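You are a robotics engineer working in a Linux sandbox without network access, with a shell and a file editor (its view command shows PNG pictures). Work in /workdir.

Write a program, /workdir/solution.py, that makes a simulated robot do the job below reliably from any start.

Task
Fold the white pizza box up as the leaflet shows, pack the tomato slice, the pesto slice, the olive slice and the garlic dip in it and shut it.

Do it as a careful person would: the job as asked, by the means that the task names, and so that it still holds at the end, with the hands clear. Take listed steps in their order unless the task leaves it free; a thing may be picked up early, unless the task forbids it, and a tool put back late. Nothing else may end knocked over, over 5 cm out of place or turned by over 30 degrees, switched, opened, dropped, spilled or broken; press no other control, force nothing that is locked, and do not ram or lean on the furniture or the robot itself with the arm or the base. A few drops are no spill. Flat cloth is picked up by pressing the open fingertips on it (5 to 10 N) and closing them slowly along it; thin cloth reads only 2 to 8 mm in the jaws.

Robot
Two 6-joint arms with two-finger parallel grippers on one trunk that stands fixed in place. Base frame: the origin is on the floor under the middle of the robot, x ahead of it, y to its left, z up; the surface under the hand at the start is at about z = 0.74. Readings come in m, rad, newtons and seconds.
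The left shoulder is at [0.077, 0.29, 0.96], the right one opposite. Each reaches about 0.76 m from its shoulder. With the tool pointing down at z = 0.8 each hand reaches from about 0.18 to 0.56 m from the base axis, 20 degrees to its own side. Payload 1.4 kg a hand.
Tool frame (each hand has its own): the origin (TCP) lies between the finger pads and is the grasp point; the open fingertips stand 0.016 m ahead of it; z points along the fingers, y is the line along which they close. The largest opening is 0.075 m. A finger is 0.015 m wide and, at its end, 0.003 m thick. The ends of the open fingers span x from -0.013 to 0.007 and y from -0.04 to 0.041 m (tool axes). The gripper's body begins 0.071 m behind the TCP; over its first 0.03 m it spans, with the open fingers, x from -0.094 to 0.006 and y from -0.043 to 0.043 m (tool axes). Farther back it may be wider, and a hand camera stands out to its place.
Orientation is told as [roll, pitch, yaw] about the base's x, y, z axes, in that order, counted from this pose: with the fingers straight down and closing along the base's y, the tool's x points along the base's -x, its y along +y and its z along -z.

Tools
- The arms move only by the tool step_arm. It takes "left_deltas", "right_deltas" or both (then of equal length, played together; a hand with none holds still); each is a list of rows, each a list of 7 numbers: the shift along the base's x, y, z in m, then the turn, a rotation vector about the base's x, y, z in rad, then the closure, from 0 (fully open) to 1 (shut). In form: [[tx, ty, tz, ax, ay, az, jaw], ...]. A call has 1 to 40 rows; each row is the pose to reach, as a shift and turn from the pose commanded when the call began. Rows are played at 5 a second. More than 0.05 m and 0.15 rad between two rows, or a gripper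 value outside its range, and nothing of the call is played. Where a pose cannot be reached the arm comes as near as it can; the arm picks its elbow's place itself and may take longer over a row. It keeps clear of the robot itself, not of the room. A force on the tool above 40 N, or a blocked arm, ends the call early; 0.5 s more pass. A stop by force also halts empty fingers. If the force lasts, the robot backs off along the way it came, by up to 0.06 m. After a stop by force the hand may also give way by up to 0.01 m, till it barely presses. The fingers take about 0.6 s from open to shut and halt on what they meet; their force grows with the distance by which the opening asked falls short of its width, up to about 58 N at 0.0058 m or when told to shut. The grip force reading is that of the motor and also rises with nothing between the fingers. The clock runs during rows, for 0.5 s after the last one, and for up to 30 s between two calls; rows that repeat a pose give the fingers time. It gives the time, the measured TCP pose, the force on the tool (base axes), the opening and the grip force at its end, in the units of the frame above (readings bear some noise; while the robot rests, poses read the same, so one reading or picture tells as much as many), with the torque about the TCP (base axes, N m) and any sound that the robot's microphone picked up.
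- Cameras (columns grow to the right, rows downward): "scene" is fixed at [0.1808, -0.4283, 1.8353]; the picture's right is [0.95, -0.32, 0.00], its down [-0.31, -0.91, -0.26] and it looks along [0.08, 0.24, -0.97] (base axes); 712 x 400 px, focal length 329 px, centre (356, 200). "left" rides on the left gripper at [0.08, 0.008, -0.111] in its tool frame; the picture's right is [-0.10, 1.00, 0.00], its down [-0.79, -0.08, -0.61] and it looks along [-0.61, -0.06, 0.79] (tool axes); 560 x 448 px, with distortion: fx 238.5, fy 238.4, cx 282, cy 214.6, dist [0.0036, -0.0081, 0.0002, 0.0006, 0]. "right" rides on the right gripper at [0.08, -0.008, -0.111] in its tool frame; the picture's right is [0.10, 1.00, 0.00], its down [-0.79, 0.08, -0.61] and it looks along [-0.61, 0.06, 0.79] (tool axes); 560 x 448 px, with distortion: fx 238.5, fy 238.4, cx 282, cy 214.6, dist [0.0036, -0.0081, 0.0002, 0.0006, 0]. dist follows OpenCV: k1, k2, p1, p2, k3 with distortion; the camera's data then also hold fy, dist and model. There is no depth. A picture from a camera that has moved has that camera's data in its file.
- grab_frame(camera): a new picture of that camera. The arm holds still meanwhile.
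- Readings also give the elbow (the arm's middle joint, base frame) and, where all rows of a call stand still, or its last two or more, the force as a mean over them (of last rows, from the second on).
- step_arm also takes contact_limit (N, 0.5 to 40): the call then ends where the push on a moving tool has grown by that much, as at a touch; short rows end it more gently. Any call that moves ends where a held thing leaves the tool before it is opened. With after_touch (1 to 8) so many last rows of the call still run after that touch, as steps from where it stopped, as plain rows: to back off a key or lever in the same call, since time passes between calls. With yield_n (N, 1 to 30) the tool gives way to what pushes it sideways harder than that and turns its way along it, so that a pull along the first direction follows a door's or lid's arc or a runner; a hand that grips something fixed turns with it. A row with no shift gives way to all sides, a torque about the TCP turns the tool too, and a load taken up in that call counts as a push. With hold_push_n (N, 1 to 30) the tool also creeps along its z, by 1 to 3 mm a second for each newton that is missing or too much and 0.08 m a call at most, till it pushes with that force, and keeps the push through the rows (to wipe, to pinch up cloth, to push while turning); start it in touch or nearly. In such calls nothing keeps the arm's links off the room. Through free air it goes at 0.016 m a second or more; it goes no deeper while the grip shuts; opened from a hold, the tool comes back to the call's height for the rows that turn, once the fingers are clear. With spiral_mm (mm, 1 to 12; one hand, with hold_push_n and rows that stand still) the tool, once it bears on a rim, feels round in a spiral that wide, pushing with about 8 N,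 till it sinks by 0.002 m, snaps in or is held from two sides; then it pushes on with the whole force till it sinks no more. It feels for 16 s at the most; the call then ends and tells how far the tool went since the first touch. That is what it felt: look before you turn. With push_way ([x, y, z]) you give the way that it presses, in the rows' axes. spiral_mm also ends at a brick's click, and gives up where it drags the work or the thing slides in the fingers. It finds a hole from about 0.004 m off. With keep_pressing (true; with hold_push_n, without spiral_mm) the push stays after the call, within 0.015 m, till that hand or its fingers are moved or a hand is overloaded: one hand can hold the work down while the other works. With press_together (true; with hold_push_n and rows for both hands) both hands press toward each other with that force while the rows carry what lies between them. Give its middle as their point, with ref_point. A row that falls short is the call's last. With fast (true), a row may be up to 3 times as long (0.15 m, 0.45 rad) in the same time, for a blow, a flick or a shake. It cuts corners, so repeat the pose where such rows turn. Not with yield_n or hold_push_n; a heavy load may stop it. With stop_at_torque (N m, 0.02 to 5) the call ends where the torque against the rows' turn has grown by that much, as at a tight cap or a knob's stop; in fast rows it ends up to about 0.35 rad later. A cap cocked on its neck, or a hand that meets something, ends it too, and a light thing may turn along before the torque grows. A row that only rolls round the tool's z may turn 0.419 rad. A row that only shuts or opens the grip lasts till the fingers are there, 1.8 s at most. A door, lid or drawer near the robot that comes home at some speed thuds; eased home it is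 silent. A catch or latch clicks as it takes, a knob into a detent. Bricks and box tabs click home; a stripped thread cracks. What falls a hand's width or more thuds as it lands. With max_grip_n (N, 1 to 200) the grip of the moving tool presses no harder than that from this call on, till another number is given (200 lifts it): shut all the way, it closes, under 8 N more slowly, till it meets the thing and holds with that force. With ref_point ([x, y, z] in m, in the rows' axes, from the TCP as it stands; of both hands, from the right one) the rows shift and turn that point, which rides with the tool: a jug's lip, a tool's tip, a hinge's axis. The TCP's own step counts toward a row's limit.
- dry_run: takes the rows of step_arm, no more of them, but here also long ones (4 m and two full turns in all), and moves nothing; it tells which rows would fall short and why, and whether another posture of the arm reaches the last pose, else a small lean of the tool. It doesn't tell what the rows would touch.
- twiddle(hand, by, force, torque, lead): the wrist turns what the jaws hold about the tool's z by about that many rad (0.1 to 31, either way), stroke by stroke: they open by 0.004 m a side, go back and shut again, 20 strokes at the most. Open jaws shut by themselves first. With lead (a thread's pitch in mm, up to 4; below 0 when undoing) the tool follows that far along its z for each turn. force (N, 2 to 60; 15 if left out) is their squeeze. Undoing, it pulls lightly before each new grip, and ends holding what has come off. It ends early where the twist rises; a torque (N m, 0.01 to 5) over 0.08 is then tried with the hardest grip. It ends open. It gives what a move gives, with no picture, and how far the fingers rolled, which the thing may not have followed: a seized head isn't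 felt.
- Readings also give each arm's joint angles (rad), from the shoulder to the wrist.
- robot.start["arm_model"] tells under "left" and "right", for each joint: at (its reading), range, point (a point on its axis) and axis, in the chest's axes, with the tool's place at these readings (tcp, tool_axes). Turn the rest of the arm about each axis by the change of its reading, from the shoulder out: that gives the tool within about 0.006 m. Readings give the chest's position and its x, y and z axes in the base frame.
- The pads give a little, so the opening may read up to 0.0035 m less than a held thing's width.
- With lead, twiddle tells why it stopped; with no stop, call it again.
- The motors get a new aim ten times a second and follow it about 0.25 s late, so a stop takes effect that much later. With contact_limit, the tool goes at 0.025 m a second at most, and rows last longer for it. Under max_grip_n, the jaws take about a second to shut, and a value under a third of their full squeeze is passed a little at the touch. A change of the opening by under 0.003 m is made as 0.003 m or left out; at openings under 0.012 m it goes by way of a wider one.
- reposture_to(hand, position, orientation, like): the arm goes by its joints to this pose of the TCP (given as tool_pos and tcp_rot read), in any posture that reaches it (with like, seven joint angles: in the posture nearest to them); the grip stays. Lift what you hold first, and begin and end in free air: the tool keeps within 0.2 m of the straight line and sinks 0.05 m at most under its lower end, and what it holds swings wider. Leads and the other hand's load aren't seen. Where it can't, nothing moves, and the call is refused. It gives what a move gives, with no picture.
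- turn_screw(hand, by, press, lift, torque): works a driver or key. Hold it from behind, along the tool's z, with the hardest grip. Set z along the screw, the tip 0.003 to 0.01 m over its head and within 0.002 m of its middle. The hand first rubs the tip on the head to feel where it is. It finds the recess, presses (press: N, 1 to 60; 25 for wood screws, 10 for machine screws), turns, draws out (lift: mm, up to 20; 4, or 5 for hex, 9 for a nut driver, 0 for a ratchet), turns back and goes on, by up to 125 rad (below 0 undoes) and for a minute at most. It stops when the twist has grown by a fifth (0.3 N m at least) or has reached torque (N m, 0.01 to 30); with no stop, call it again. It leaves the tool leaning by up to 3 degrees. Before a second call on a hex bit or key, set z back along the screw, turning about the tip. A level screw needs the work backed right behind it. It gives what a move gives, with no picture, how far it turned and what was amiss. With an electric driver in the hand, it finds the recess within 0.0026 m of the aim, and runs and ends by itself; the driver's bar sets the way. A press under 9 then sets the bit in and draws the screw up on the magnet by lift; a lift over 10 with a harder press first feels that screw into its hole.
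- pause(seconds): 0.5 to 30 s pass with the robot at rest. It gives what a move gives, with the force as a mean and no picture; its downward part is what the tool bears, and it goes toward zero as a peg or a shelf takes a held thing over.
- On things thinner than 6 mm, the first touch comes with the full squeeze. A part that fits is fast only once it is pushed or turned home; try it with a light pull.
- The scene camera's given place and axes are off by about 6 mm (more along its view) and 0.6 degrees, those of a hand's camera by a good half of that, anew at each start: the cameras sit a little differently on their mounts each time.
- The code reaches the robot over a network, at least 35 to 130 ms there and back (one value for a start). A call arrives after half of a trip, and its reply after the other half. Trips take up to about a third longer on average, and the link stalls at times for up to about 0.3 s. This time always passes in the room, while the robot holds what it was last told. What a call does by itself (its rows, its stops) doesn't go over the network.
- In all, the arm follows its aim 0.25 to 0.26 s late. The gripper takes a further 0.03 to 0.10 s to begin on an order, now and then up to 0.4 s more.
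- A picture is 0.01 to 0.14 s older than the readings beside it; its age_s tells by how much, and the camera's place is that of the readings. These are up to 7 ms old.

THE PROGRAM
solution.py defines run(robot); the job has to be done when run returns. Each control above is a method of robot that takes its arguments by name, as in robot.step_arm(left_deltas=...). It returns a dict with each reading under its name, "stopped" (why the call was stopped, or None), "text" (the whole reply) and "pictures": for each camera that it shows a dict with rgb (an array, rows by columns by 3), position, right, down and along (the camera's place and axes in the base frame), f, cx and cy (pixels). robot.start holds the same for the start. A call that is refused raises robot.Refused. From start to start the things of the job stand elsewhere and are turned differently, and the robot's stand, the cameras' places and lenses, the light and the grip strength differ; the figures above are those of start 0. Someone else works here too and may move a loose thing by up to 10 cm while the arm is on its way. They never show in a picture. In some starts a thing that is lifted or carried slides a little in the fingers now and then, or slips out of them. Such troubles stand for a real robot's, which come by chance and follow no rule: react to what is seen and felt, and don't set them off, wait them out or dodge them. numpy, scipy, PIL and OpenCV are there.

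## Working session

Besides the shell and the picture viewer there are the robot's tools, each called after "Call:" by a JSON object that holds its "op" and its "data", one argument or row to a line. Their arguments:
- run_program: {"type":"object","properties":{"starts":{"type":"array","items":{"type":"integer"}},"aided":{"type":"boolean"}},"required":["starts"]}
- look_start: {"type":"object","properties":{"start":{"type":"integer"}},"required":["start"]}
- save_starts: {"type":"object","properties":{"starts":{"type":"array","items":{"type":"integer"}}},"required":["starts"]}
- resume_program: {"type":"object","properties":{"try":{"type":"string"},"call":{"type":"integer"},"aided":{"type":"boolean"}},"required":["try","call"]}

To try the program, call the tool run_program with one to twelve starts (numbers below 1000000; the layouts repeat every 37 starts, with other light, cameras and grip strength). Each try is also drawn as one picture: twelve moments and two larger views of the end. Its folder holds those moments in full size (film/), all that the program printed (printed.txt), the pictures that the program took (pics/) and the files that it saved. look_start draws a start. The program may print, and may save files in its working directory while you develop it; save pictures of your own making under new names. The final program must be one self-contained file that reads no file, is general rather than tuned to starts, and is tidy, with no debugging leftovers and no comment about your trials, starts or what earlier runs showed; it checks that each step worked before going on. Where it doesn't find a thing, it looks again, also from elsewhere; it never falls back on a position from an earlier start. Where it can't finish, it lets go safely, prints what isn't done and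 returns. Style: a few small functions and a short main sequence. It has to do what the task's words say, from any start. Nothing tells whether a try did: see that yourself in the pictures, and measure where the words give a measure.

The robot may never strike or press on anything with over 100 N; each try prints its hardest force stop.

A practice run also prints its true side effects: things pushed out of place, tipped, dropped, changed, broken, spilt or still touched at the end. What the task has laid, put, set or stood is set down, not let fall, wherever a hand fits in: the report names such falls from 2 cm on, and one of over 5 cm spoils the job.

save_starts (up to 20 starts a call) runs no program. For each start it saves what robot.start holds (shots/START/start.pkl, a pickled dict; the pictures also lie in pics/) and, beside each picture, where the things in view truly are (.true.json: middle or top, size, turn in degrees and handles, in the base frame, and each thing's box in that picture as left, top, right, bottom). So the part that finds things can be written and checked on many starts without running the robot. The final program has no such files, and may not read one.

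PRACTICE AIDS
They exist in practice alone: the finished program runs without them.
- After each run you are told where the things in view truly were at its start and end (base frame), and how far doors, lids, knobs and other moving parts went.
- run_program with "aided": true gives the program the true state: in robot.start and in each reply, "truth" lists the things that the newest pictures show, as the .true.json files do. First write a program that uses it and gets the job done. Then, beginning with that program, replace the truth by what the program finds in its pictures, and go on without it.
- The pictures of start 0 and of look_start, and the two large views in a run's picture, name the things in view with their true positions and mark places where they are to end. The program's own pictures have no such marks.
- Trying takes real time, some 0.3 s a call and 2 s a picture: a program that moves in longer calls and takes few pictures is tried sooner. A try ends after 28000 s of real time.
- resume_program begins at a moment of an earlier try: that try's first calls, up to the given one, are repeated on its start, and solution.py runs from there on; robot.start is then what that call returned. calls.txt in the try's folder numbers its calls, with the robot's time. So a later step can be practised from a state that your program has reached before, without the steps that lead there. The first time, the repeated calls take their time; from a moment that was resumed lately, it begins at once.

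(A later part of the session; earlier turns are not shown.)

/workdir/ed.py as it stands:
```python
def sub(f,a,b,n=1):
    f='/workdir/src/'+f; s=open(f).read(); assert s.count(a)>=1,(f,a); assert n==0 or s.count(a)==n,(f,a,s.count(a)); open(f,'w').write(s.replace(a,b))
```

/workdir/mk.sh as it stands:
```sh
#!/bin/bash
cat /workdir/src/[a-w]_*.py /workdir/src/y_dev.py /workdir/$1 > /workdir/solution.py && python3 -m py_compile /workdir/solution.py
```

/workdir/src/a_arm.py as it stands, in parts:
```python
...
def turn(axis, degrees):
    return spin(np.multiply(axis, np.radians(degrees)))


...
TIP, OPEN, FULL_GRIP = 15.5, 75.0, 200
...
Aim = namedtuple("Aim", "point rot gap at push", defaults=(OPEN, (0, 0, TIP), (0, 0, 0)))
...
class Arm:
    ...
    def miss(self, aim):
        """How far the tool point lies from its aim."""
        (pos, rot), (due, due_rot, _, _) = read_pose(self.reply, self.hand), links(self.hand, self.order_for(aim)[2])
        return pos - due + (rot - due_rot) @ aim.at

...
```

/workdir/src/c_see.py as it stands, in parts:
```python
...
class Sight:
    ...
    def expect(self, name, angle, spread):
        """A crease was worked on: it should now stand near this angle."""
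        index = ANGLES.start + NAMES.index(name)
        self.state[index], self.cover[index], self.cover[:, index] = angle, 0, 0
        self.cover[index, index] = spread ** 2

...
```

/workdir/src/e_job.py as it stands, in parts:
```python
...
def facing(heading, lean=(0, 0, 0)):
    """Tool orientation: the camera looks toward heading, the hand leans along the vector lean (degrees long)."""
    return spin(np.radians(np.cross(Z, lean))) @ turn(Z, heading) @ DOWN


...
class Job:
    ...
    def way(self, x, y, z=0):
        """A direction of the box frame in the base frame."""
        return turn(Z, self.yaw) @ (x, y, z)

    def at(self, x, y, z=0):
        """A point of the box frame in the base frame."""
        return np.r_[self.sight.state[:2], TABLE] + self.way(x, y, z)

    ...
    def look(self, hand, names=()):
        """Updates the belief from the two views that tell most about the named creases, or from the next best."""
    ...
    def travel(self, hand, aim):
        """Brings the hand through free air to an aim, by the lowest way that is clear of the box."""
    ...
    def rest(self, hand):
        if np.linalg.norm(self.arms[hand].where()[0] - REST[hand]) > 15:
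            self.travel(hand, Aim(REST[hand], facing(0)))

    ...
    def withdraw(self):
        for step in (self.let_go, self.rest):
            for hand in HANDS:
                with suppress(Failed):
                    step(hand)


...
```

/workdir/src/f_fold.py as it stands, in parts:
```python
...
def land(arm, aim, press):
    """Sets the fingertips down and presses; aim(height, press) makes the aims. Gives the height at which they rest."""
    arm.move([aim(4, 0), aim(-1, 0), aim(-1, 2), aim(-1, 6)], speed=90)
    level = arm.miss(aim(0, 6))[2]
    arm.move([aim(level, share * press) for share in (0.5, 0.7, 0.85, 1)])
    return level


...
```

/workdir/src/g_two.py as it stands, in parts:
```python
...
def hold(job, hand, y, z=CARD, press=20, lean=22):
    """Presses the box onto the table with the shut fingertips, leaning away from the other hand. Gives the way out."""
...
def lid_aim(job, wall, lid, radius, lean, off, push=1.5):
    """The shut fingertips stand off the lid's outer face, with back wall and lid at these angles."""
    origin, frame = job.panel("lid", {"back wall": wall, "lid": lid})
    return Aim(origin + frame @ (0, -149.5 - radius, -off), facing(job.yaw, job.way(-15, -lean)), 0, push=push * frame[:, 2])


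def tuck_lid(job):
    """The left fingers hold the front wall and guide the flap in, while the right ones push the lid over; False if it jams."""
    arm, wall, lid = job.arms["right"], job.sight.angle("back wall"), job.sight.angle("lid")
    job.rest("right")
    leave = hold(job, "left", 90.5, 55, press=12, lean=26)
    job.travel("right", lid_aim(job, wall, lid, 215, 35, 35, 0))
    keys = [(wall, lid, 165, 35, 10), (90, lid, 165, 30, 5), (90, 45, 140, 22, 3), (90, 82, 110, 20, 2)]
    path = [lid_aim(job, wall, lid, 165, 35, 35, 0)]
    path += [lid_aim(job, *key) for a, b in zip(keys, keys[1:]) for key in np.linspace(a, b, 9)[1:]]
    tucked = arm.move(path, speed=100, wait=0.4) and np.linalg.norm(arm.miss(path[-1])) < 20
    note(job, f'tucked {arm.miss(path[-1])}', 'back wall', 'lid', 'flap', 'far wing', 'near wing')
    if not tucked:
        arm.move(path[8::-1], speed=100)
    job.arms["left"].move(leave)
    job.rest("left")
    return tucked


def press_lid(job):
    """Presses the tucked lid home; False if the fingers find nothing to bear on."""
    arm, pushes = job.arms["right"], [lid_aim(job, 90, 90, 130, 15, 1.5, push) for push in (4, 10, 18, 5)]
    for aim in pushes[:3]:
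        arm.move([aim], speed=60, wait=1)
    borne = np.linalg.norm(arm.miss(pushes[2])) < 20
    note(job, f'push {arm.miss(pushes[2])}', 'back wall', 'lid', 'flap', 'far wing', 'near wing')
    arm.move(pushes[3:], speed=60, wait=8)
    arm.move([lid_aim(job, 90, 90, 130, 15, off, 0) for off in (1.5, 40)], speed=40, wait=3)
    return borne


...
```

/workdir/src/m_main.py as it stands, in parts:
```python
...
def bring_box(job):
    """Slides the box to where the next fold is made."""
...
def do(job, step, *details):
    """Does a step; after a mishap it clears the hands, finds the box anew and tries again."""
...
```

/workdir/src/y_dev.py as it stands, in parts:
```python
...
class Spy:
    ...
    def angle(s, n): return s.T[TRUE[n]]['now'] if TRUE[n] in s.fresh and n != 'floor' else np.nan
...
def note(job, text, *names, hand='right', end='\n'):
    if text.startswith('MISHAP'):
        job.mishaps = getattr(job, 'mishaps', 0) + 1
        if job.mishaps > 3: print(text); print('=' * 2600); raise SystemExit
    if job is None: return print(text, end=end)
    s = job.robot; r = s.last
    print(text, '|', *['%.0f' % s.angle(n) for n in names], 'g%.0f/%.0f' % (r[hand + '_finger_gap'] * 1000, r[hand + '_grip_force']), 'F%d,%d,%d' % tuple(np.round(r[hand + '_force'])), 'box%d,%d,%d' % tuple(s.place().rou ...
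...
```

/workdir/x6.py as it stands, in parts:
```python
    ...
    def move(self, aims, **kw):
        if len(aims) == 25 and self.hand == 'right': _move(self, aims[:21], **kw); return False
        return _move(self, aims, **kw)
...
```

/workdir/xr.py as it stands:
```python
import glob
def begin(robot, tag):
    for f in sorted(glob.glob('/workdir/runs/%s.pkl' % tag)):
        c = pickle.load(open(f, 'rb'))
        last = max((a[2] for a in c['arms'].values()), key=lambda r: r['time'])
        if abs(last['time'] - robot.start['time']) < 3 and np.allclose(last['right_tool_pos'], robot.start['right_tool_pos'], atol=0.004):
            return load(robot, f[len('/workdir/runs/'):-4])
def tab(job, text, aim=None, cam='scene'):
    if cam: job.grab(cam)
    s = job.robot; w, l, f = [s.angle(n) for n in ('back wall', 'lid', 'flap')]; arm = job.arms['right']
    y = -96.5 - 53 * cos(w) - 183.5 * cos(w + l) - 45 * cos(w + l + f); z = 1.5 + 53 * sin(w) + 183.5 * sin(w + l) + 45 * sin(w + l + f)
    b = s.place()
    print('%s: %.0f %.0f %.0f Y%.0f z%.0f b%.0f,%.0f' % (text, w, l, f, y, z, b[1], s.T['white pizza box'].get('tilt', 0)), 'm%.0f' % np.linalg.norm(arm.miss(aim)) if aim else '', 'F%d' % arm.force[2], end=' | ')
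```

```bash
cd /workdir; cat t24.py; cat t18.py | head -70; cat src/c_see.py
```

```text
import glob,re,pickle,sys
src=''.join(open(f).read() for f in sorted(glob.glob('src/[a-w]_*.py')))
src=re.sub(r'(?m)^(\s*)note\(.*$',r'\1pass',src); exec(src)
np.set_printoptions(precision=2,suppress=True,linewidth=170)
def mkjob(path):
    c=pickle.load(open(path,'rb')); job=Job.__new__(Job); job.sight=Sight(None); job.sight.state[:]=c['state']; job.sight.cover=c['cover']; job.sight.mount,job.sight.lens=c['mount'],c['lens']; job.arms={}; job.foods={}; job.__dict__.update(c['extra'])
    for h in HANDS:
        a=job.arms[h]=Arm.__new__(Arm); a.hand,a.fault,a.trim=h,job.sight.state[FAULT[h]],np.zeros(3); a.ordered,a.ordered_gap,a.reply=c['arms'][h]
    return job
if __name__=='__main__':
  for f in sorted(glob.glob('runs/072_start*/ck_fold_front_earnear.pkl')):
    job=mkjob(f); a=job.arms['left']; p=job.place
    out=[]
    for pl in (p,STATION+(12,0,-3.5),STATION+(0,-12,-3.5)):
        job.sight.state[:3]=pl
        out.append([a.order_for(roll_aim(job,-58,t,90,55,120,34,l,0,-1))[1] for t,l in ((26,0),(22,0),(30,0),(26,4))])
    print(f[9:16],p.round(),*np.array(out))
  print(np.degrees(a.order_for(roll_aim(job,-58,26,90,55,120,34,0,0,-1))[0]))
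import os
import t7,t15,sys,time,traceback
from t7 import *
from scipy.spatial.transform import Rotation
np.set_printoptions(precision=0,suppress=True,linewidth=170)
import importlib
src=''.join(open(f).read() for f in sorted(glob.glob('src/[a-w]_*.py')))
import re
src=re.sub(r'(?m)^(\s*)note\(.*$',r'\1pass',src)
src=src.replace('12, 86)','12, 88)').replace(*os.environ.get('REP','a|a').split('|')); G={}; exec(src,G)
c=pickle.load(open('runs/063_start8/ck_packed.pkl','rb'))
rng=np.random.default_rng(int(sys.argv[2]) if len(sys.argv)>2 else 0)
stats={}
def put(k,v):
    d=stats.setdefault(cur[0],{})
    if v<d.get(k,1e9):
        d[k]=v; f=sys._getframe(1); L=f.f_locals; a=L['a']; job=a.job
        why[cur[0],k]='%s<%s:%d box %s tip %s q %s'%(f.f_back.f_code.co_name,f.f_back.f_back.f_code.co_name,f.f_back.f_lineno,job.place,turn(Z,-job.yaw)@(L['aim'].point-job.at(0,0)),np.degrees(L['q']))
why={}
cur=['']
def setpose(a,q,gap):
    pos,rot,_,_=links(a.hand,q); a.reply={a.hand+'_tool_pos':pos/1000,a.hand+'_tcp_rot':Rotation.from_matrix(rot@DOWN.T).as_euler('xyz'),a.hand+'_finger_gap':gap/1000,a.hand+'_grip_force':4}
def move(a,aims,speed=220,wait=0,**o):
    job=a.job; b=job.arms[other(a.hand)]; cb,rb=arm_balls(b.hand,joints(b.hand,*read_pose(b.reply,b.hand))[0],b.gap)
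    for aim in aims:
        q,m,read=a.order_for(aim); m=min(m,a.margin([aim])); put('m'+a.hand[0],m*100)
        if m<0: raise G['Failed']('reach %s %s %.2f'%(a.hand,aim.point,m))
        poses=a.poses_to(a.ordered,q,220); a.ordered=poses[-1]; a.ordered_gap=aim.gap
        for p in poses[:-1:2]:
            qq,mm=joints(a.hand,*p); put('path'+a.hand[0],mm*100); ca,ra=arm_balls(a.hand,qq,aim.gap); put('apart',(cdist(ca,cb)-ra[:,None]-rb).min())
            pts=p[0]+hand_points(aim.gap)@p[1].T; put('plate',np.maximum(pts[:,0]-180,815-pts[:,2]).min())
        ca,ra=arm_balls(a.hand,read,aim.gap); put('apart',(cdist(ca,cb)-ra[:,None]-rb).min())
        setpose(a,read,45 if aim.gap==0 and ('pack' in cur[0] or 'clear' in cur[0]) and a.hand=='left' else max(aim.gap,2))
    if o.get("grip")==10 and a.hand=='left': a.clicks=2
    return True
G['Arm'].move=move
def fit(s,name,p,slack=1.2):
    s.cover[3:18,3:18]=np.eye(15); return True
G['Job'].approach=lambda s,h,a:s.travel(h,a); G['Sight'].fit=fit; G['Job'].grab=lambda s,c:None
def spot_food(job,p,name,middle,reach,level=0): return 0.2,np.array(job.foods.get(name,job.true[name]),float)
G['spot_food']=spot_food
_sp=G['slide_path']
def slide_path(job,name,pull,rot,level=0): job.last=name,pull; return _sp(job,name,pull,rot,level)
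G['slide_path']=slide_path
_di=G['draw_in']
def draw_in(job,name): _di(job,name); job.foods[name]=job.foods[name]+job.last[1]*.9
G['draw_in']=draw_in
def do(job,step,*d):
    cur[0]='bring'; G['bring_box'](job)
    if step.__name__!='crease' or 'side' not in d[0]: job.sight.state[:3]=G['STATION']+rng.uniform(-1,1,3)*(8,8,3.4)
    cur[0]=step.__name__+''.join(str(x)[:8] for x in d[:1]); step(job,*d)
G['do']=do; G['save']=lambda *a:None; G['calibrate']=lambda job:cur.__setitem__(0,'clear')
if len(sys.argv)>3: G['STATION']=np.array(eval(sys.argv[3]),float)
for s,place,foods in t15.layouts():
    if s not in eval(sys.argv[1]): continue
    job=G['Job'].__new__(G['Job']); job.sight=G['Sight'](None); job.sight.mount,job.sight.lens=c['mount'],c['lens']; job.arms={}; job.foods={}; job.true=foods; job.sight.state[:3]=place
    for h in HANDS:
        a=job.arms[h]=G['Arm'].__new__(G['Arm']); a.hand,a.fault,a.trim,a.job,a.clicks=h,job.sight.state[FAULT[h]],np.zeros(3),job,0
        job.sight.state[FAULT[h]][:9]+=rng.normal(size=9)*np.r_[[.012]*3,[.025]*3,[.008]*3]
        q=a.order_for(Aim(REST[h],facing(0)))[0]; setpose(a,q,75); a.ordered=links(h,q)[:2]; a.ordered_gap=75
    J=G['Job']; G['Job']=lambda r:job; t0=time.time()
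    try: G['run'](None)
    except Exception: print(traceback.format_exc()[-400:])
    G['Job']=J; print(s,cur[0],'%.0fs'%(time.time()-t0),end='; ')
print()
for k,d in stats.items():
    for n,v in d.items():
        if v<dict(apart=34,plate=0).get(n,7): print(k,n,'%.0f'%v,why[k,n])


# ---------------------------------------------------------------- seeing

PLACE, ANGLES, SLACK = slice(0, 3), slice(3, 18), slice(18, 24)
MOUNT = {"scene": slice(24, 30), "left": slice(30, 36), "right": slice(36, 42)}
FAULT = {"left": slice(42, 54), "right": slice(54, 66)}
REACHES = (30, 20, 12, 8, 5, 3)                              # pixels within which an edge is sought, round by round
FINGER = np.array([(-51.7, 39.5, -39.6), (-9.8, 37.7, 9.6), (3.5, 38.9, 16.3), (3.5, 41.9, 16.8), (3.5, 46.4, -10.4),
                   (3.5, 64.5, -52.8)])                     # outline of an open finger, tool frame


def told_pose(picture):
    axes = np.array([picture["right"], picture["down"], picture["along"]]).T
    return np.multiply(picture["position"], 1000), Rotation.from_matrix(axes).as_matrix()


def project(picture, eye, axes, points):
    local = (points - eye) @ axes
    flat = local[..., :2] / np.maximum(local[..., 2:], 1)
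    k1, k2 = picture.get("dist", (0, 0))[:2]
    r2 = np.minimum((flat ** 2).sum(-1, keepdims=True), 3)
    return flat * (1 + k1 * r2 + k2 * r2 ** 2) * picture["f"] + (picture["cx"] - 0.5, picture["cy"] - 0.5)


def peak(before, top, after):
    """Offset of a parabola's vertex from the middle of three samples."""
    return np.clip(0.5 * (before - after) / (before - 2 * top + after - 1e-6), -1, 1)


def slopes(function, state, indices):
    base, steps = function(state), np.eye(len(state))[indices] * 1e-4
    table = np.zeros((len(base), len(state)))
    table[:, indices] = np.transpose([function(state + step) - base for step in steps]) / 1e-4
    return table


def find_edges(image, pixels, normals, reach):
    """How far along each normal white card gives way to something brown or dark, and whether it does."""
    steps = np.arange(-reach - 3.5, reach + 3.6, 0.5)
    line = pixels[:, None] + normals[:, None] * steps[:, None]
    red, blue = (map_coordinates(image[..., c], [line[..., 1], line[..., 0]], order=1, mode="nearest") for c in (0, 2))
    warm = (red - blue) / (red + 20)
    fall = blue[:, 4:-8] - blue[:, 8:-4]
    ends = (np.maximum(warm[:, 12:], warm[:, 9:-3]) - warm[:, :-12] > 0.11) | (blue[:, 9:-3] < 0.72 * blue[:, :-12])
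    ends &= warm[:, 1:-11] < 0.3
    strength = np.minimum(fall / (blue[:, 2:-10] + 30), 0.3) * ends * (1 - 0.4 * abs(steps[6:-6]) / reach)
    rows, best = np.arange(len(line)), strength.argmax(1)
    found = strength[rows, best] > 0.08
    for _ in range(4):
        best = np.clip(best, 1, fall.shape[1] - 2)
        around = [fall[rows, best + k] for k in (-1, 0, 1)]
        offset = steps[6 + best] + 0.5 * peak(*around)
        best = best + np.argmax(around, 0) - 1
    return offset, found


class Sight:
    """Keeps track of the box's place and creases, and of the faults of arms and cameras (a Kalman filter)."""

    def __init__(self, robot):
        self.robot = robot
        self.state, spread = np.zeros(66), np.zeros(66)
        spread[PLACE], spread[ANGLES], spread[MOUNT["scene"]] = (40, 40, 5), 0.2, [8] * 3 + [0.012] * 3
        self.mount, self.lens = {}, {}
        self.load = None             # points on the food that the left hand holds
        for hand in HANDS:
            spread[MOUNT[hand]] = [3.5] * 3 + [0.006] * 3
            spread[FAULT[hand]] = [0.015] * 3 + [0.03] * 3 + [0.01] * 3 + [1.5] * 3
            self.state[FAULT[hand]][7] = -0.02
        self.cover = np.diag(spread ** 2)

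    def angle(self, name):
        return self.state[ANGLES][NAMES.index(name)]

    def expect(self, name, angle, spread):
        """A crease was worked on: it should now stand near this angle."""
        index = ANGLES.start + NAMES.index(name)
        self.state[index], self.cover[index], self.cover[:, index] = angle, 0, 0
        self.cover[index, index] = spread ** 2

    def loosen(self, shift, twist):
        self.cover[PLACE, PLACE] += np.diag([shift, shift, twist]) ** 2

    def camera(self, name, picture, state):
        """True place and axes of the camera that took a picture."""
        eye, axes = told_pose(picture)
        error, slack = state[MOUNT[name]], state[SLACK]
        if name == "scene":
            return eye + error[:3], spin(error[3:]) @ axes
        offset, facing = self.mount[name]
        rot = axes @ facing.T
        pos, rot = true_pose(name, joints(name, eye - rot @ offset, rot)[0], state[FAULT[name]])
        return pos + rot @ (offset + error[:3]) + slack[:3], spin(slack[3:]) @ rot @ spin(error[3:]) @ facing

    def correct(self, state, table, misses, weights):
        """The state and covariance that agree best with the belief and with these measurements."""
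        gain = np.linalg.solve(np.eye(66) + self.cover @ (table.T * weights) @ table, self.cover)
        return self.state + gain @ (table.T * weights) @ (misses + table @ (state - self.state)), (gain + gain.T) / 2

    def learn_mount(self, hand, picture):
        """Finds how the hand's camera sits, from where the open fingertips show."""
        offset, facing = self.mount[hand]
        light = picture["rgb"].max(2).astype(np.float32)

        def outlines(state):
            error = state[MOUNT[hand]]
            return np.array([project(picture, offset + error[:3], spin(error[3:]) @ facing, FINGER * (1, s, 1))
                             for s in (1, -1)])

        misses = []
        for outline in outlines(self.state):
            x, y = np.round(outline[2]).astype(int) - (16, 8)
            shape = cv2.fillPoly(np.ones((256, 256), np.float32), [np.int32((outline - (x, y) + 0.5) * 8)], 0)
            window = light[y - 25:y + 57, x - 25:x + 57]
            match = cv2.matchTemplate(np.minimum(window, 0.5 * (np.median(window) + window.min())),
                                      cv2.resize(shape, (32, 32), interpolation=cv2.INTER_AREA), cv2.TM_CCOEFF_NORMED)
            v, u = np.add(np.unravel_index(match[1:-1, 1:-1].argmax(), (49, 49)), 1)
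            if match[v, u] < 0.8:
                return
            misses += [u - 25 + peak(*match[v, u - 1:u + 2]), v - 25 + peak(*match[v - 1:v + 2, u])]
        table = slopes(lambda state: outlines(state)[:, 2].ravel(), self.state, np.r_[MOUNT[hand]])
        self.state[:], self.cover = self.correct(self.state, table, np.array(misses), np.full(4, 1.0))

    def clear_view(self, name, picture):
        """Mask of the picture without its border and without the open gripper."""
        clear = np.zeros(picture["rgb"].shape[:2], np.uint8)
        clear[4:-4, 4:-4] = 1
        if name in HANDS:
            offset, facing = self.mount[name]
            finger = np.vstack([FINGER, (-94, 45, -54), (5, 45, -71), (5, 64, -63)])
            body = np.array([(x, y, z) for x in (-94, 8) for y in (-47, 47) for z in (-69, -120)])
            for part in (finger, finger * (1, -1, 1), body):
                pixels = project(picture, offset + self.state[MOUNT[name]][:3], facing, part)
                hull = cv2.convexHull(np.int32(np.clip(pixels, -2000, 2000)))
                cv2.polylines(cv2.fillConvexPoly(clear, hull, 0), [hull], True, 0, 9)
        return clear

    def prepare(self, name, picture):
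        return dict(picture, clear=self.clear_view(name, picture),
                    smooth=cv2.GaussianBlur(picture["rgb"].astype(np.float32), (0, 0), 0.7))

    def edges(self, shot, eye, axes, state):
        """The card's edges that should show: their numbers, places, pixels, and outward normals in the picture."""
        origins, frames = panel_frames(state[PLACE], state[ANGLES])
        frame = frames[EDGE_PANEL]
        points = origins[EDGE_PANEL] + np.einsum("nij,nj->ni", frame, EDGE_POINT)
        out, face, sight = np.einsum("nij,nj->ni", frame, EDGE_OUT), frame[:, :, 2], unit(eye - points)
        facing, partner = np.sum(sight * face, 1), np.sum(sight * frames[EDGE_PARTNER, :, 2], 1)
        points = points + face * np.sign(facing)[:, None] * CARD / 2
        pixels = project(shot, eye, axes, points)
        normals = unit(project(shot, eye, axes, points + np.cross(face, out)) - pixels)[:, ::-1] * (1, -1)
        normals *= np.sign(np.sum(normals * (project(shot, eye, axes, points + out) - pixels), 1))[:, None]
        shown = ((map_coordinates(shot["clear"], pixels.T[::-1], order=0) > 0) & ((points - eye) @ axes[:, 2] > 40)
                 & (abs(facing) > 0.15) & ((EDGE_PARTNER < 0) | (facing * partner < 0)))
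        shown[shown] = ~hidden((points - 2 * out)[shown], eye, origins, frames)
        return np.flatnonzero(shown), points[shown], pixels[shown], normals[shown], origins, frames

    def settle(self, name, shot, state, reaches, ignored=()):
        """Draws the model's edges onto those in the picture."""
        def pose(guess):
            place, axes = self.camera(name, shot, guess)
            return np.r_[place, between(first, axes)]

        first = self.camera(name, shot, state)[1]
        camera_slopes = slopes(pose, state, np.r_[SLACK, MOUNT[name], FAULT.get(name, slice(0, 0))])
        for reach in reaches:
            eye, axes = self.camera(name, shot, state)
            numbers, points, pixels, normals, origins, frames = self.edges(shot, eye, axes, state)
            misses, found = find_edges(shot["smooth"], pixels, normals, reach)
            carried = CARRIES[EDGE_PANEL[numbers]]
            found &= ~carried[:, list(ignored)].any(1)
            pull = np.stack([np.sum((project(shot, eye, axes, points + 0.1 * e) - pixels) * normals, 1) * 10
                             for e in (X, Y, Z)], 1)
            table = -np.c_[pull, np.cross(points - eye, pull)] @ camera_slopes
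            table[:, PLACE] = np.c_[pull[:, :2], np.radians(np.cross(points - origins[0], pull)[:, 2])]
            for i, panel in list(enumerate(PANELS.values()))[1:]:
                moment = np.cross(points - origins[i] - frames[i] @ [*panel.hinge, 0], pull)
                table[:, ANGLES.start + i] = np.radians(moment @ frames[i] @ np.cross([*panel.out, 0], Z)) * carried[:, i]
            start = state
            for scale in np.maximum(reach / np.array([2, 3, 5, 7]), 0.6):
                left = misses - table @ (state - start)
                state, cover = self.correct(state, table, left, found / (1 + (left / scale) ** 2) ** 1.5 / (2.5 * scale) ** 2)
        return state, cover, found & (abs(left) < 1.2)

    def agreement(self, name, shot, state):
        """How many of the model's edge points the picture bears out."""
        _, _, pixels, normals, _, _ = self.edges(shot, *self.camera(name, shot, state), state)
        misses, found = find_edges(shot["smooth"], pixels, normals, 4)
        return np.sum(found * np.exp(-misses ** 2 / 8) - 0.2)

    def search(self, name, shots, states, indices):
        """The values of these angles that the pictures bear out best, also far from what was expected."""
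        expected, spread = self.state[indices], np.diag(self.cover)[indices] ** 0.5

        def merit(angles):
            states[:, indices] = angles
            surprise = np.minimum(((angles - expected) / spread) ** 2, 9).sum()
            return sum(self.agreement(name, *pair) for pair in zip(shots, states)) - surprise

        def climbed(angles):
            for index in np.tile(indices, min(len(indices), 2)):
                angles = max((np.where(indices == index, angle, angles) for angle in np.arange(-10, 121, 2.5)), key=merit)
            return angles
        return max(map(climbed, (expected, 0 * expected)[:len(indices)]), key=merit, default=expected)

    def refine(self, name, shots, slack):
        """Updates the belief from pictures of one camera; tells of each edge point in view whether it was met."""
        unsure, met = np.flatnonzero(np.diag(self.cover)[ANGLES] > 4 ** 2), []
        self.new_slack(slack)
        states = np.array([self.settle(name, shot, self.state, REACHES, unsure)[0] for shot in shots])
        indices = ANGLES.start + unsure
        self.state[indices] = states[:, indices] = self.search(name, shots, states, indices)
        for shot, state in zip(shots, states):
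            self.new_slack(slack)
            self.state[:], self.cover, found = self.settle(name, shot, state, (5, 3, 2))
            met += list(found)
        return np.array(met + [False])

    def seek(self, name, shots, slack):
        """Tries places all round the box's old one, and takes that which the pictures bear out best."""
        old, unsure = self.state[:2].copy(), np.flatnonzero(np.diag(self.cover)[ANGLES] > 4 ** 2)
        self.loosen(15, 4)
        self.new_slack(slack)

        def settled(shift):
            self.state[:2] = old + shift
            state = self.settle(name, shots[0], self.state, REACHES, unsure)[0]
            return sum(self.agreement(name, shot, state) for shot in shots), *state[PLACE]
        self.state[PLACE] = max(settled(shift) for shift in np.mgrid[-100:101:25, -100:101:25].reshape(2, -1).T
                                if np.hypot(*shift) < 115)[1:]

    def fit(self, name, pictures, slack=1.2):
        """Updates the belief, also where the box has been moved; False if the pictures do not show it."""
        shots = [self.prepare(name, picture) for picture in pictures]
        if self.load is not None:
            hull = cv2.convexHull(np.int32(project(shots[0], *self.camera(name, shots[0], self.state), self.load)))
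            cv2.polylines(cv2.fillConvexPoly(shots[0]["clear"], hull, 0), [hull], True, 0, 60)
        before = self.state.copy(), self.cover.copy()
        met = self.refine(name, shots, slack)
        if met.mean() < 0.38:
            unmoved = (self.state.copy(), self.cover) if met.mean() > 0.25 else before
            self.state[:], self.cover = before[0], before[1].copy()
            self.seek(name, shots, slack)
            moved = self.refine(name, shots, slack)
            note(None, f'   seek {name} {met.sum()}/{len(met)} -> {moved.sum()}/{len(moved)} {self.state[PLACE] - before[0][PLACE]}')
            if moved.mean() > 0.38 and moved.sum() > max(1.4 * met.sum(), 45):
                return True
            self.state[:], self.cover = unmoved
        self.met = met  # dev
        return met.mean() > 0.25

    def new_slack(self, slack):
        self.state[SLACK], self.cover[SLACK], self.cover[:, SLACK] = 0, 0, 0
        self.cover[SLACK, SLACK] = np.diag([slack] * 3 + [0.005] * 3) ** 2

    def telling(self, lens, eye, axes, names):
        """For each named crease and some wrong angles of it: how many edge points a picture would show elsewhere."""
        numbers, points, pixels, normals, origins, frames = self.edges(lens, eye, axes, self.state)
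        rays = points + 3 * np.einsum("nij,nj->ni", frames[EDGE_PANEL[numbers]], EDGE_OUT[numbers]) - eye
        worth = 1 - 0.7 * hidden(eye + rays * (TABLE - eye[2]) / rays[:, 2:], eye, origins, frames)
        counts = []
        for name in names:
            origin, frame = origins[NAMES.index(name)], frames[NAMES.index(name)]
            pivot, axis = origin + frame @ [*PANELS[name].hinge, 0], frame @ np.cross([*PANELS[name].out, 0], Z)
            for off in (-25, -7, 7, 25):
                moved = project(lens, eye, axes, pivot + (points - pivot) @ turn(axis, -off)) - pixels
                counts.append(np.minimum(np.sum(moved * normals, 1) ** 2 / 25, 1) @ (worth * CARRIES[EDGE_PANEL[numbers], NAMES.index(name)]))
        return np.array(counts + [worth @ (abs(normals[:, k]) > 0.7) / 3 for k in (0, 1)])
```

```bash
cd /workdir; cat > e1.py <<'EOF'
from ed import sub
s=open('src/g_two.py').read()
i=s.index('def tuck_lid'); 
s=s[:i]+'''def tuck_lid(job):
    """The right fingers push the lid over; the left ones hold the front wall and lever the flap in. False if it jams."""
    def over(lid, off=2.5):
        return lid_aim(job, 90, lid, np.interp(lid, (45, 83), (140, 110)), 21, off)

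    arm, wall, lid = job.arms["right"], job.sight.angle("back wall"), job.sight.angle("lid")
    job.rest("right")
    leave = hold(job, "left", 91, 55, press=12, lean=32)
    lever = leave[0]._replace(rot=turn(job.way(1, 0), 20) @ leave[0].rot, gap=8, at=(0, 2, TIP), push=-12 * Z)
    job.travel("right", lid_aim(job, wall, lid, 215, 35, 35, 0))
    keys = [(wall, lid, 165, 35, 10), (90, min(lid, 45), 165, 30, 5), (90, 45, 140, 21, 2.5)]
    path = [lid_aim(job, *key) for a, b in zip(keys, keys[1:]) for key in np.linspace(a, b, 9)[1:]]
    tucked = (arm.move([lid_aim(job, wall, lid, 165, 35, 35, 0), *path, over(52), over(59)], speed=100)
              and all(bears(arm, over(angle)) for angle in (62, 65)) and job.arms["left"].move([lever], speed=80)
              and all(bears(arm, over(angle)) for angle in range(68, 84, 3)))
    note(job, f'tucked {tucked} {arm.miss(over(83))}', 'back wall', 'lid', 'flap', 'far wing', 'near wing')
    if not tucked:
        arm.move([over(60), over(45), over(45, 40)], speed=100)
    job.arms["left"].move(leave)
    job.rest("left")
    return tucked


def bears(arm, aim):
    """Goes down a little way; False if the hand is held up."""
    return arm.move([aim], speed=60) and arm.miss(aim)[2] < 10


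'''+s[s.index('def press_lid'):]
open('src/g_two.py','w').write(s)
EOF
python3 e1.py
cat xr.py > x7.py; cat >> x7.py <<'EOF'
def run(robot):
    job = begin(robot, '081_start*/ck_packolives'); bring_box(job)
    arm, wall, lid = job.arms["right"], job.sight.angle("back wall"), job.sight.angle("lid"); left = job.arms['left']
    job.rest("right"); first = True
    def over(lid, off=2.5): return lid_aim(job, 90, lid, np.interp(lid, (45, 83), (140, 110)), 21, off)
    for y, dl in ((91, 0), (87, 0), (95, 0), (91, -4), (91, 4), (87, 4), (95, -4)):
        leave = hold(job, "left", y, 55, press=12, lean=32) if first else hold2(job, y, 32)
        lever = leave[0]._replace(rot=turn(job.way(1, 0), 20) @ leave[0].rot, gap=8, at=(0, 2, TIP), push=-12 * Z)
        print('Y', y, dl)
        if first:
            job.travel("right", lid_aim(job, wall, lid, 215, 35, 35, 0))
            keys = [(wall, lid, 165, 35, 10), (90, lid, 165, 30, 5), (90, 45, 140, 22, 3)]
            arm.move([lid_aim(job, wall, lid, 165, 35, 35, 0)] + [lid_aim(job, *k) for a, b in zip(keys, keys[1:]) for k in np.linspace(a, b, 9)[1:]], speed=100)
            first = False
        arm.move([over(52), over(59), over(65 + dl)], speed=60); tab(job, 'pause', over(65 + dl))
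        left.move([lever], speed=80); tab(job, 'lever', over(65 + dl)); print(left.miss(lever), end=' ')
        for L in range(68 + dl, 76, 3):
            ok = bears(arm, over(L)); tab(job, 'L%d' % L, over(L), None)
            if not ok: break
        arm.move([over(65)], speed=60); left.move(leave[:1])
        arm.move([over(v) for v in (54, 45)], speed=60); tab(job, 'back', over(45), None); print()
        left.move(leave[:2])
    left.move([leave[1]._replace(point=leave[1].point + 70 * Z)]); arm.move([over(45, 40)]); tab(job, 'free')
    job.sight.expect('back wall', 82, 3); job.sight.expect('lid', 56, 3)
    job.withdraw(); tab(job, 'withdrawn'); job.look('right'); tab(job, 'looked', None, None)
    do(job, shut_lid); job.withdraw(); tab(job, 'end')
    print('=' * 2600)
def hold2(job, y, lean, z=55, press=12):
    rot = facing(job.yaw, job.way(0, lean))
    def aim(height, push): return Aim(job.at(0, y, z + height), rot, 4, push=-push * Z)
    job.arms['left'].move([aim(15, 0)])
    level = land(job.arms['left'], aim, press); print('level %.1f' % level, end=' ')
    return [aim(level, press / 2), aim(level + 3, 0)]
EOF
sed -i "s/w, l, f = \[s.angle(n) for n in ('back wall', 'lid', 'flap')\]/w, l, f = [s.angle(n) for n in ('back wall', 'lid', 'flap')]; w0 = w; w = 88 if w != w else w/; s/(text, w, l, f, y/(text, w0, l, f, y/" x7.py
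./mk.sh x7.py
```

```text
(no output)
```

Call:
{"op": "resume_program", "data": {
  "try": "081_start49",
  "call": 575,
  "aided": true
}}

```text
start 49: the program crashed; ended at 1877 s after 204 calls; force stops 0; side effects: order slice3 broken; picture: runs/083_start49/film.png
truly, at the start (base frame, m): white pizza box middle [0.491, -0.165, 0.741], turned 173.0 degrees; tomato slice middle [0.349, 0.11, 0.749], turned 122.0 degrees; white pizza box inside top [0.491, -0.167, 0.743], turned 173.0 degrees; pesto slice middle [0.313, 0.307, 0.749], turned 21.0 degrees; olive slice middle [0.508, 0.21, 0.749], turned 3.0 degrees; garlic dip middle [0.507, 0.345, 0.751], turned 65.0 degrees; white pizza box right side middle [0.374, -0.152, 0.741], turned to 0.0 degrees (shut 90.0, open 0.0); white pizza box right front ear middle [0.388, -0.03, 0.741], turned to -0.0 degrees (shut 90.0, open 0.0); white pizza box right back ear middle [0.36, -0.274, 0.741], turned to 0.0 degrees (shut 90.0, open 0.0); white pizza box front wall middle [0.506, -0.043, 0.741], turned to -0.0 degrees (shut 90.0, open 0.0); white pizza box wall top middle [0.509, -0.013, 0.741], turned to -0.0 degrees (shut 90.0, open 0.0); white pizza box inner wall middle [0.512, 0.016, 0.741], turned to -0.0 degrees (shut 90.0, open 0.0); white pizza box back wall middle [0.477, -0.288, 0.741], turned to -0.0 degrees (shut 90.0, open 0.0); white pizza box right lid wing middle [0.356, -0.396, 0.741], turned to 0.0 degrees (shut 90.0, open 0.0); white pizza box left side middle [0.609, -0.179, 0.741], turned to 0.0 degrees (shut 90.0, open 0.0); white pizza box left front ear middle [0.623, -0.057, 0.741], turned to -0.0 degrees (shut 90.0, open 0.0)
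truly, at the end (base frame, m): white pizza box middle [0.456, -0.053, 0.741], turned 173.0 degrees; tomato slice middle [0.499, -0.038, 0.751], turned -5.0 degrees; white pizza box inside top [0.456, -0.055, 0.743], turned 173.0 degrees; pesto slice middle [0.395, -0.024, 0.752], turned -7.0 degrees; olive slice middle [0.449, -0.033, 0.749], turned -6.0 degrees; garlic dip middle [0.445, -0.122, 0.754], turned 27.0 degrees; white pizza box right lid wing middle [0.349, -0.207, 0.852], turned to 88.1 degrees (shut 90.0, open 0.0); white pizza box lid flap middle [0.432, -0.253, 0.936], turned to 80.5 degrees (shut 90.0, open 0.0); white pizza box right back ear middle [0.383, -0.137, 0.768], turned to 91.6 degrees (shut 90.0, open 0.0); white pizza box lid middle [0.434, -0.235, 0.84], turned to 50.6 degrees (shut 90.0, open 0.0); white pizza box right side middle [0.365, -0.042, 0.768], turned to 89.2 degrees (shut 90.0, open 0.0); white pizza box back wall middle [0.442, -0.174, 0.749], turned to 16.1 degrees (shut 90.0, open 0.0); white pizza box left lid wing middle [0.523, -0.228, 0.852], turned to 88.0 degrees (shut 90.0, open 0.0); white pizza box left back ear middle [0.506, -0.152, 0.767], turned to 90.6 degrees (shut 90.0, open 0.0); white pizza box wall top middle [0.467, 0.04, 0.795], turned to 80.9 degrees (shut 90.0, open 0.0); white pizza box right front ear middle [0.405, 0.047, 0.768], turned to 89.6 degrees (shut 90.0, open 0.0)
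truly, parts that move: white pizza box right side turns from 90 (shut) to 0 (open) degrees: 0 at the start, 0 to 89.3 on the way, 89.2 at the end; white pizza box right front ear turns from 90 (shut) to 0 (open) degrees: -0 at the start, -0 to 90.8 on the way, 89.6 at the end; white pizza box right back ear turns from 90 (shut) to 0 (open) degrees: 0 at the start, 0 to 91.9 on the way, 91.6 at the end; white pizza box front wall turns from 90 (shut) to 0 (open) degrees: -0 at the start, -0 to 90.5 on the way, 89.5 at the end; white pizza box wall top turns from 90 (shut) to 0 (open) degrees: -0 at the start, -0 to 82.8 on the way, 80.9 at the end; white pizza box inner wall turns from 90 (shut) to 0 (open) degrees: -0 at the start, -0 to 98.2 on the way, 98.2 at the end; white pizza box back wall turns from 90 (shut) to 0 (open) degrees: -0 at the start, -0 to 70.5 on the way, 16.1 at the end; white pizza box right lid wing turns from 90 (shut) to 0 (open) degrees: 0 at the start, 0 to 88.3 on the way, 88.1 at the end
70 85 Y92 z83 b-96,0 m2 F1 | L67: nan 72 86 Y92 z74 b-96,0 m2 F1 | L70: nan 74 88 Y92 z68 b-96,0 m3 F1 | L73: nan 77 90 Y90 z58 b-96,0 m3 F2 | back: nan 58 80 Y85 z125 b-97,0 m3 F0 | 
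free: nan 56 80 Y82 z132 b-97,0  F-1 | withdrawn: 48 46 80 Y-76 z229 b-96,0  F0 |    seek right 65/233 -> 78/232 [ 7.7 -0.7 -0.4]
{see 690 r 65/233 [-3.3  6.1  1.2] back wall 56+24} looked: 56 51 80 Y-28 z215 b-96,0  F0 | hold 2.7 [1.  0.1 0.9] tucked True [-0.9 -2.3 -1.5] | 47 46 nan nan nan g0/41 F0,-1,0 box393,-96,1 
push [-16.2 -21.6 -14.8] | 47 nan nan nan 88 g0/42 F0,0,0 box393,-96,1 
-> 36 45 | 39 38 76 88 88 g75/0 F3,2,-1 box393,-96,1 
MISHAP the lid does not stay shut | g75/0 F3,2,-1 box393,-96,1 
   seek right 21/437 -> 160/364 [50.3 49.2  8.9]
{see 726 r 0/1 [-6.3  3.5  0.7] back wall 17+19} {see 728 r 72/165 [-5.9  3.7  0.7] back wall 17+19} shifted [394.3 -87.1   2.3] | g75/0 F2,0,0 box402,-91,2 
   seek left 84/225 -> 84/225 [ 1.9 -0.8 -0.2]
hold 3.2 [ 2.  -2.2  1.1] tucked True [-1.6  0.1 -1.6] | 14 nan nan nan 88 g0/42 F0,0,2 box402,-91,2 
push [-16.7 -20.1 -15.4] | 14 nan nan nan 88 g0/41 F0,0,1 box402,-91,2 
   seek right 120/365 -> 94/364 [ 3.7 -0.3 -0.3]
-> 19 39 | 14 45 72 88 88 g75/0 F-2,-1,0 box402,-91,2 
MISHAP the lid does not stay shut | g75/0 F-2,-1,0 box402,-91,2 
   seek right 12/358 -> 133/379 [56.6 39.1 -8.3]
{see 771 r 12/358 [-57.9 -34.8   9. ] lid 51-12}    seek right 25/445 -> 142/424 [51.7 41.4 -8.2]
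{see 775 r 25/445 [-57.9 -34.8   9. ] lid 51-11}    seek right 18/322 -> 144/445 [60.5 38.8 -8.5]
{see 779 r 18/322 [-57.9 -34.8   9. ] lid 51-11} Traceback (most recent call last):
  File "solution.py", line 1604, in do
    step(job, *details)
    ~~~~^^^^^^^^^^^^^^^
  File "solution.py", line 1338, in shut_lid
    raise Failed("the lid does not stay shut")
<run_path>.Failed: the lid does not stay shut

During handling of the above exception, another exception occurred:

Traceback (most recent call last):
  File "solution.py", line 1735, in run
    do(job, shut_lid); job.withdraw(); tab(job, 'end')
    ~~^^^^^^^^^^^^^^^
  File "solution.py", line 1613, in do
    job.look("right")
    ~~~~~~~~^^^^^^^^^
  File "solution.py", line 816, in look
    raise Failed("the box is not to be seen")
<run_path>.Failed: the box is not to be seen
```

```bash
cd /workdir; grep -v '^====' runs/083_start49/printed.txt
```

```text
hold 2.6 [ 0.2 -0.6  1. ] Y 91 0
pause: nan 64 80 Y92 z104 b-95,0 m2 F2 | lever: nan 64 98 Y80 z97 b-95,0 m2 F2 | [ 0.2 -0.3 -1.3] L68: nan 68 98 Y82 z86 b-95,0 m2 F2 | L71: nan 72 99 Y83 z75 b-95,0 m2 F2 | L74: nan 76 99 Y83 z61 b-95,0 m2 F1 | back: nan 58 80 Y84 z126 b-96,0 m2 F0 | 
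level 3.4 Y 87 0
pause: nan 70 80 Y96 z83 b-96,0 m2 F1 | lever: nan 71 97 Y84 z78 b-96,0 m2 F1 | [ 0.1 -0.5 -1.4] L68: nan 73 98 Y83 z71 b-96,0 m2 F2 | L71: nan 75 101 Y82 z63 b-96,0 m2 F4 | L74: nan 78 103 Y81 z55 b-96,0 m3 F2 | back: nan 58 80 Y85 z126 b-96,0 m2 F0 | 
level 1.2 Y 95 0
pause: nan 70 80 Y96 z83 b-96,0 m2 F1 | lever: nan 70 84 Y93 z82 b-96,0 m2 F1 | [-1.4  0.7 -1. ] L68: nan 73 85 Y93 z74 b-96,0 m2 F2 | L71: nan 76 88 Y92 z64 b-96,0 m1 F4 | L74: nan 78 90 Y91 z56 b-96,0 m2 F2 | back: nan 58 80 Y85 z126 b-96,0 m2 F-1 | 
level 2.5 Y 91 -4
pause: nan 67 80 Y94 z94 b-96,0 m2 F1 | lever: nan 67 89 Y88 z91 b-96,0 m2 F1 | [-0.3  0.1 -1.1] L64: nan 70 90 Y88 z82 b-96,0 m2 F2 | L67: nan 72 91 Y88 z74 b-96,0 m3 F4 | L70: nan 74 94 Y87 z66 b-96,0 m3 F2 | L73: nan 77 96 Y86 z58 b-96,0 m3 F1 | back: nan 58 80 Y85 z126 b-96,0 m2 F-1 | 
level 3.0 Y 91 4
pause: nan 74 80 Y97 z72 b-96,0 m1 F1 | lever: nan 74 95 Y86 z69 b-96,0 m1 F1 | [ 0.3 -1.2 -1.4] L72: nan 76 98 Y85 z60 b-96,0 m2 F2 | L75: nan 79 99 Y84 z52 b-96,0 m3 F2 | back: nan 58 80 Y85 z125 b-96,0 m3 F0 | 
level 2.9 Y 87 4
pause: nan 73 80 Y97 z74 b-96,0 m3 F4 | lever: nan 73 98 Y83 z70 b-96,0 m3 F4 | [ 0.5 -0.8 -0.9] L72: nan 76 101 Y82 z60 b-96,0 m3 F1 | L75: nan 79 102 Y81 z52 b-96,0 m3 F1 | back: nan 58 80 Y85 z125 b-96,0 m2 F0 | 
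level 0.3 Y 95 -4
pause: nan 68 80 Y94 z92 b-96,0 m2 F0 | lever: nan 68 84 Y92 z91 b-96,0 m2 F0 | [-2.1 -0.6 -0.5] L64: nan 70 85 Y92 z83 b-96,0 m2 F1 | L67: nan 72 86 Y92 z74 b-96,0 m2 F1 | L70: nan 74 88 Y92 z68 b-96,0 m3 F1 | L73: nan 77 90 Y90 z58 b-96,0 m3 F2 | back: nan 58 80 Y85 z125 b-97,0 m3 F0 | 
free: nan 56 80 Y82 z132 b-97,0  F-1 | withdrawn: 48 46 80 Y-76 z229 b-96,0  F0 |    seek right 65/233 -> 78/232 [ 7.7 -0.7 -0.4]
{see 690 r 65/233 [-3.3  6.1  1.2] back wall 56+24} looked: 56 51 80 Y-28 z215 b-96,0  F0 | hold 2.7 [1.  0.1 0.9] tucked True [-0.9 -2.3 -1.5] | 47 46 nan nan nan g0/41 F0,-1,0 box393,-96,1 
push [-16.2 -21.6 -14.8] | 47 nan nan nan 88 g0/42 F0,0,0 box393,-96,1 
-> 36 45 | 39 38 76 88 88 g75/0 F3,2,-1 box393,-96,1 
MISHAP the lid does not stay shut | g75/0 F3,2,-1 box393,-96,1 
   seek right 21/437 -> 160/364 [50.3 49.2  8.9]
{see 726 r 0/1 [-6.3  3.5  0.7] back wall 17+19} {see 728 r 72/165 [-5.9  3.7  0.7] back wall 17+19} shifted [394.3 -87.1   2.3] | g75/0 F2,0,0 box402,-91,2 
   seek left 84/225 -> 84/225 [ 1.9 -0.8 -0.2]
hold 3.2 [ 2.  -2.2  1.1] tucked True [-1.6  0.1 -1.6] | 14 nan nan nan 88 g0/42 F0,0,2 box402,-91,2 
push [-16.7 -20.1 -15.4] | 14 nan nan nan 88 g0/41 F0,0,1 box402,-91,2 
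   seek right 120/365 -> 94/364 [ 3.7 -0.3 -0.3]
-> 19 39 | 14 45 72 88 88 g75/0 F-2,-1,0 box402,-91,2 
MISHAP the lid does not stay shut | g75/0 F-2,-1,0 box402,-91,2 
   seek right 12/358 -> 133/379 [56.6 39.1 -8.3]
{see 771 r 12/358 [-57.9 -34.8   9. ] lid 51-12}    seek right 25/445 -> 142/424 [51.7 41.4 -8.2]
{see 775 r 25/445 [-57.9 -34.8   9. ] lid 51-11}    seek right 18/322 -> 144/445 [60.5 38.8 -8.5]
{see 779 r 18/322 [-57.9 -34.8   9. ] lid 51-11} Traceback (most recent call last):
  File "solution.py", line 1604, in do
    step(job, *details)
    ~~~~^^^^^^^^^^^^^^^
  File "solution.py", line 1338, in shut_lid
    raise Failed("the lid does not stay shut")
<run_path>.Failed: the lid does not stay shut

During handling of the above exception, another exception occurred:

Traceback (most recent call last):
  File "solution.py", line 1735, in run
    do(job, shut_lid); job.withdraw(); tab(job, 'end')
    ~~^^^^^^^^^^^^^^^
  File "solution.py", line 1613, in do
    job.look("right")
    ~~~~~~~~^^^^^^^^^
  File "solution.py", line 816, in look
    raise Failed("the box is not to be seen")
<run_path>.Failed: the box is not to be seen
```

```bash
cd /workdir; for s in 49 14 38 39 40 43 44 47 48 53 54; do echo "#$s"; sed -n '/== packpestos/,/== packolives/p' runs/081_start$s/printed.txt | sed -E 's/\{see[^}]*\} //g' | tr '\n' '|' | cut -c1-700; echo; done; grep -h "side effects\|broken" runs/081_start49/*.txt | head -3
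```

```text
#49
== packpestos call 518 t 1339|oli 0.29 moved [-0.3 -3.1] err [-2.3  0.9] oli 0.16 moved [46.7 43.9] err [-7.6 -0.2] oli 0.29 moved [27.9 22.2] err [-2.6  0.9] oli 0.30 moved [0.1 1.4] err [-2.5  2.3] oli 0.29 moved [-0.  -0.5] err [-2.5  1.8] (30, -24, 0) gap 43.2/3.4|   seek left 14/202 -> 23/60 [  -8.  -122.9    1.8]|down 43.2/3.1 MISHAP the box has been moved | g73/0 F0,1,1 box380,-215,2 |   seek right 48/491 -> 169/380 [  -7.6 -125.1    1. ]|shifted [389.2 -90.    2.3] | g73/0 F-3,0,0 box393,-95,1 |oli 0.29 moved [-0.3  2.5] err [-2.9  3.4] oli 0.29 moved [ 0.2 -1. ] err [-2.7  2.5] (30, -24, 0) gap 41.8/4.8|down 41.8/5.7   in box 0.03 pull [-5.   5.9] true [-1 17 22  3 25]|  in box 0.09

#14
== packpestos call 689 t 1752|oli 0.28 moved [-1.   2.2] err [-0.  14.2] oli 0.27 moved [-0.3 -0.1] err [-0.3 14.1] (30, -24, 0) gap 41.5/5.5|down 41.5/5.2   in box 0.23 pull [ 0.6 -2.2] true [-2 22 12  0  0]|== packolives call 705 t 1790|

#38
== packpestos call 510 t 1303|oli 0.28 moved [-1.  -0.4] err [1.  5.6] oli 0.28 moved [ 0.3 -0.5] err [1.3 5.1] (30, -24, 0) gap 43.2/3.1|down 43.2/3.3   in box 0.25 pull [-1.8 -3. ] true [-1 22 12  0  0]|== packolives call 526 t 1337|

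#39
== packpestos call 561 t 1410|oli 0.29 moved [-0.9 -0.2] err [-7.9 -3.2] oli 0.28 moved [-0.4 -0.6] err [-8.4 -3.8] (30, -24, 0) gap 41.1/5.5|down 41.1/5.5   in box 0.23 pull [-0.9 -2.9] true [-1 22 12  1  0]|== packolives call 579 t 1449|

#40
== packpestos call 569 t 1425|oli 0.29 moved [ 0.4 -1. ] err [ 3.4 -0. ] oli 0.28 moved [-0.2 -1.7] err [ 3.2 -1.8] (30, -24, 0) gap 39.6/6.5|   seek left 81/232 -> 82/232 [ 0.4 -3.6 -0.2]|down 42.8/2.6   in box 0.22 pull [-1.7  0.6] true [ 1 19 12  0  0]|== packolives call 585 t 1464|

#43
== packpestos call 557 t 1382|oli 0.29 moved [-0.3 -1.6] err [ 15.7 -15.6] oli 0.29 moved [-0.1 -0. ] err [ 15.6 -15.6] (30, -24, 0) gap 43.7/2.8|   seek left 79/219 -> 77/220 [ 1.6 -2.7  0.3]|down 43.7/3.1   in box 0.22 pull [-2.1 -4.7] true [ 0 25 12  0  0]|== packolives call 575 t 1422|

#44
== packpestos call 586 t 1457|oli 0.30 moved [-2.   4.2] err [11.   1.2] oli 0.28 moved [0.8 1.2] err [11.8  2.4] (30, -24, 0) gap 42.8/4.0|   seek left 73/205 -> 89/205 [ 0.5 -2.   0. ]|down 42.5/3.3   in box 0.23 pull [-2.1 -2.4] true [ 1 24 12  1  0]|== packolives call 602 t 1495|

#47
== packpestos call 593 t 1478|oli 0.29 moved [ 1.7 -0.3] err [-12.3   9.7] oli 0.29 moved [-0.3 -1.3] err [-12.6   8.4] (30, -24, 0) gap 43.7/2.9|down 43.7/3.2   in box 0.24 pull [-1.9 -3.3] true [ 0 24 12  1  0]|== packolives call 609 t 1515|

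#48
== packpestos call 544 t 1380|oli 0.29 moved [-0.9  0.4] err [-7.9 -3.6] oli 0.29 moved [ 0.  -1.6] err [-7.9 -5.2] (30, -24, 0) gap 42.3/4.9|   seek left 74/208 -> 74/208 [-0.9 -1.9 -0. ]|down 42.0/4.1   in box 0.13 pull [ 4.7 -4.3] true [-3 25 12  1  0]|  in box 0.14 pull [ 4.6 -4.2] true [-3 25 12  1  0]|  in box 0.16 pull [ 0.1 -3.4] true [-2 24 12  1  0]|== packolives call 570 t 1458|

#53
== packpestos call 546 t 1356|oli 0.27 moved [ 1.2 -0.6] err [ 1.2 -1.6] oli 0.26 moved [0.  0.8] err [ 1.3 -0.8] (30, -24, 0) gap 41.3/5.2|   seek left 69/195 -> 61/194 [-0.1 -3.   0.1]|down 41.3/5.2   in box 0.29 pull [-4.1 -1.2] true [ 4 21 12  0  0]|  in box 0.29 pull [-3.8 -1.2] true [ 3 21 12  0  0]|== packolives call 569 t 1416|

#54
== packpestos call 520 t 1319|oli 0.29 moved [-0.6 -0.7] err [-5.6  6.3] oli 0.28 moved [-0.1  1. ] err [-5.8  7.2] (30, -24, 0) gap 42.1/4.7|down 42.1/4.3   in box 0.25 pull [-1.  -2.3] true [ 0 21 12  0  0]|== packolives call 536 t 1354|
```

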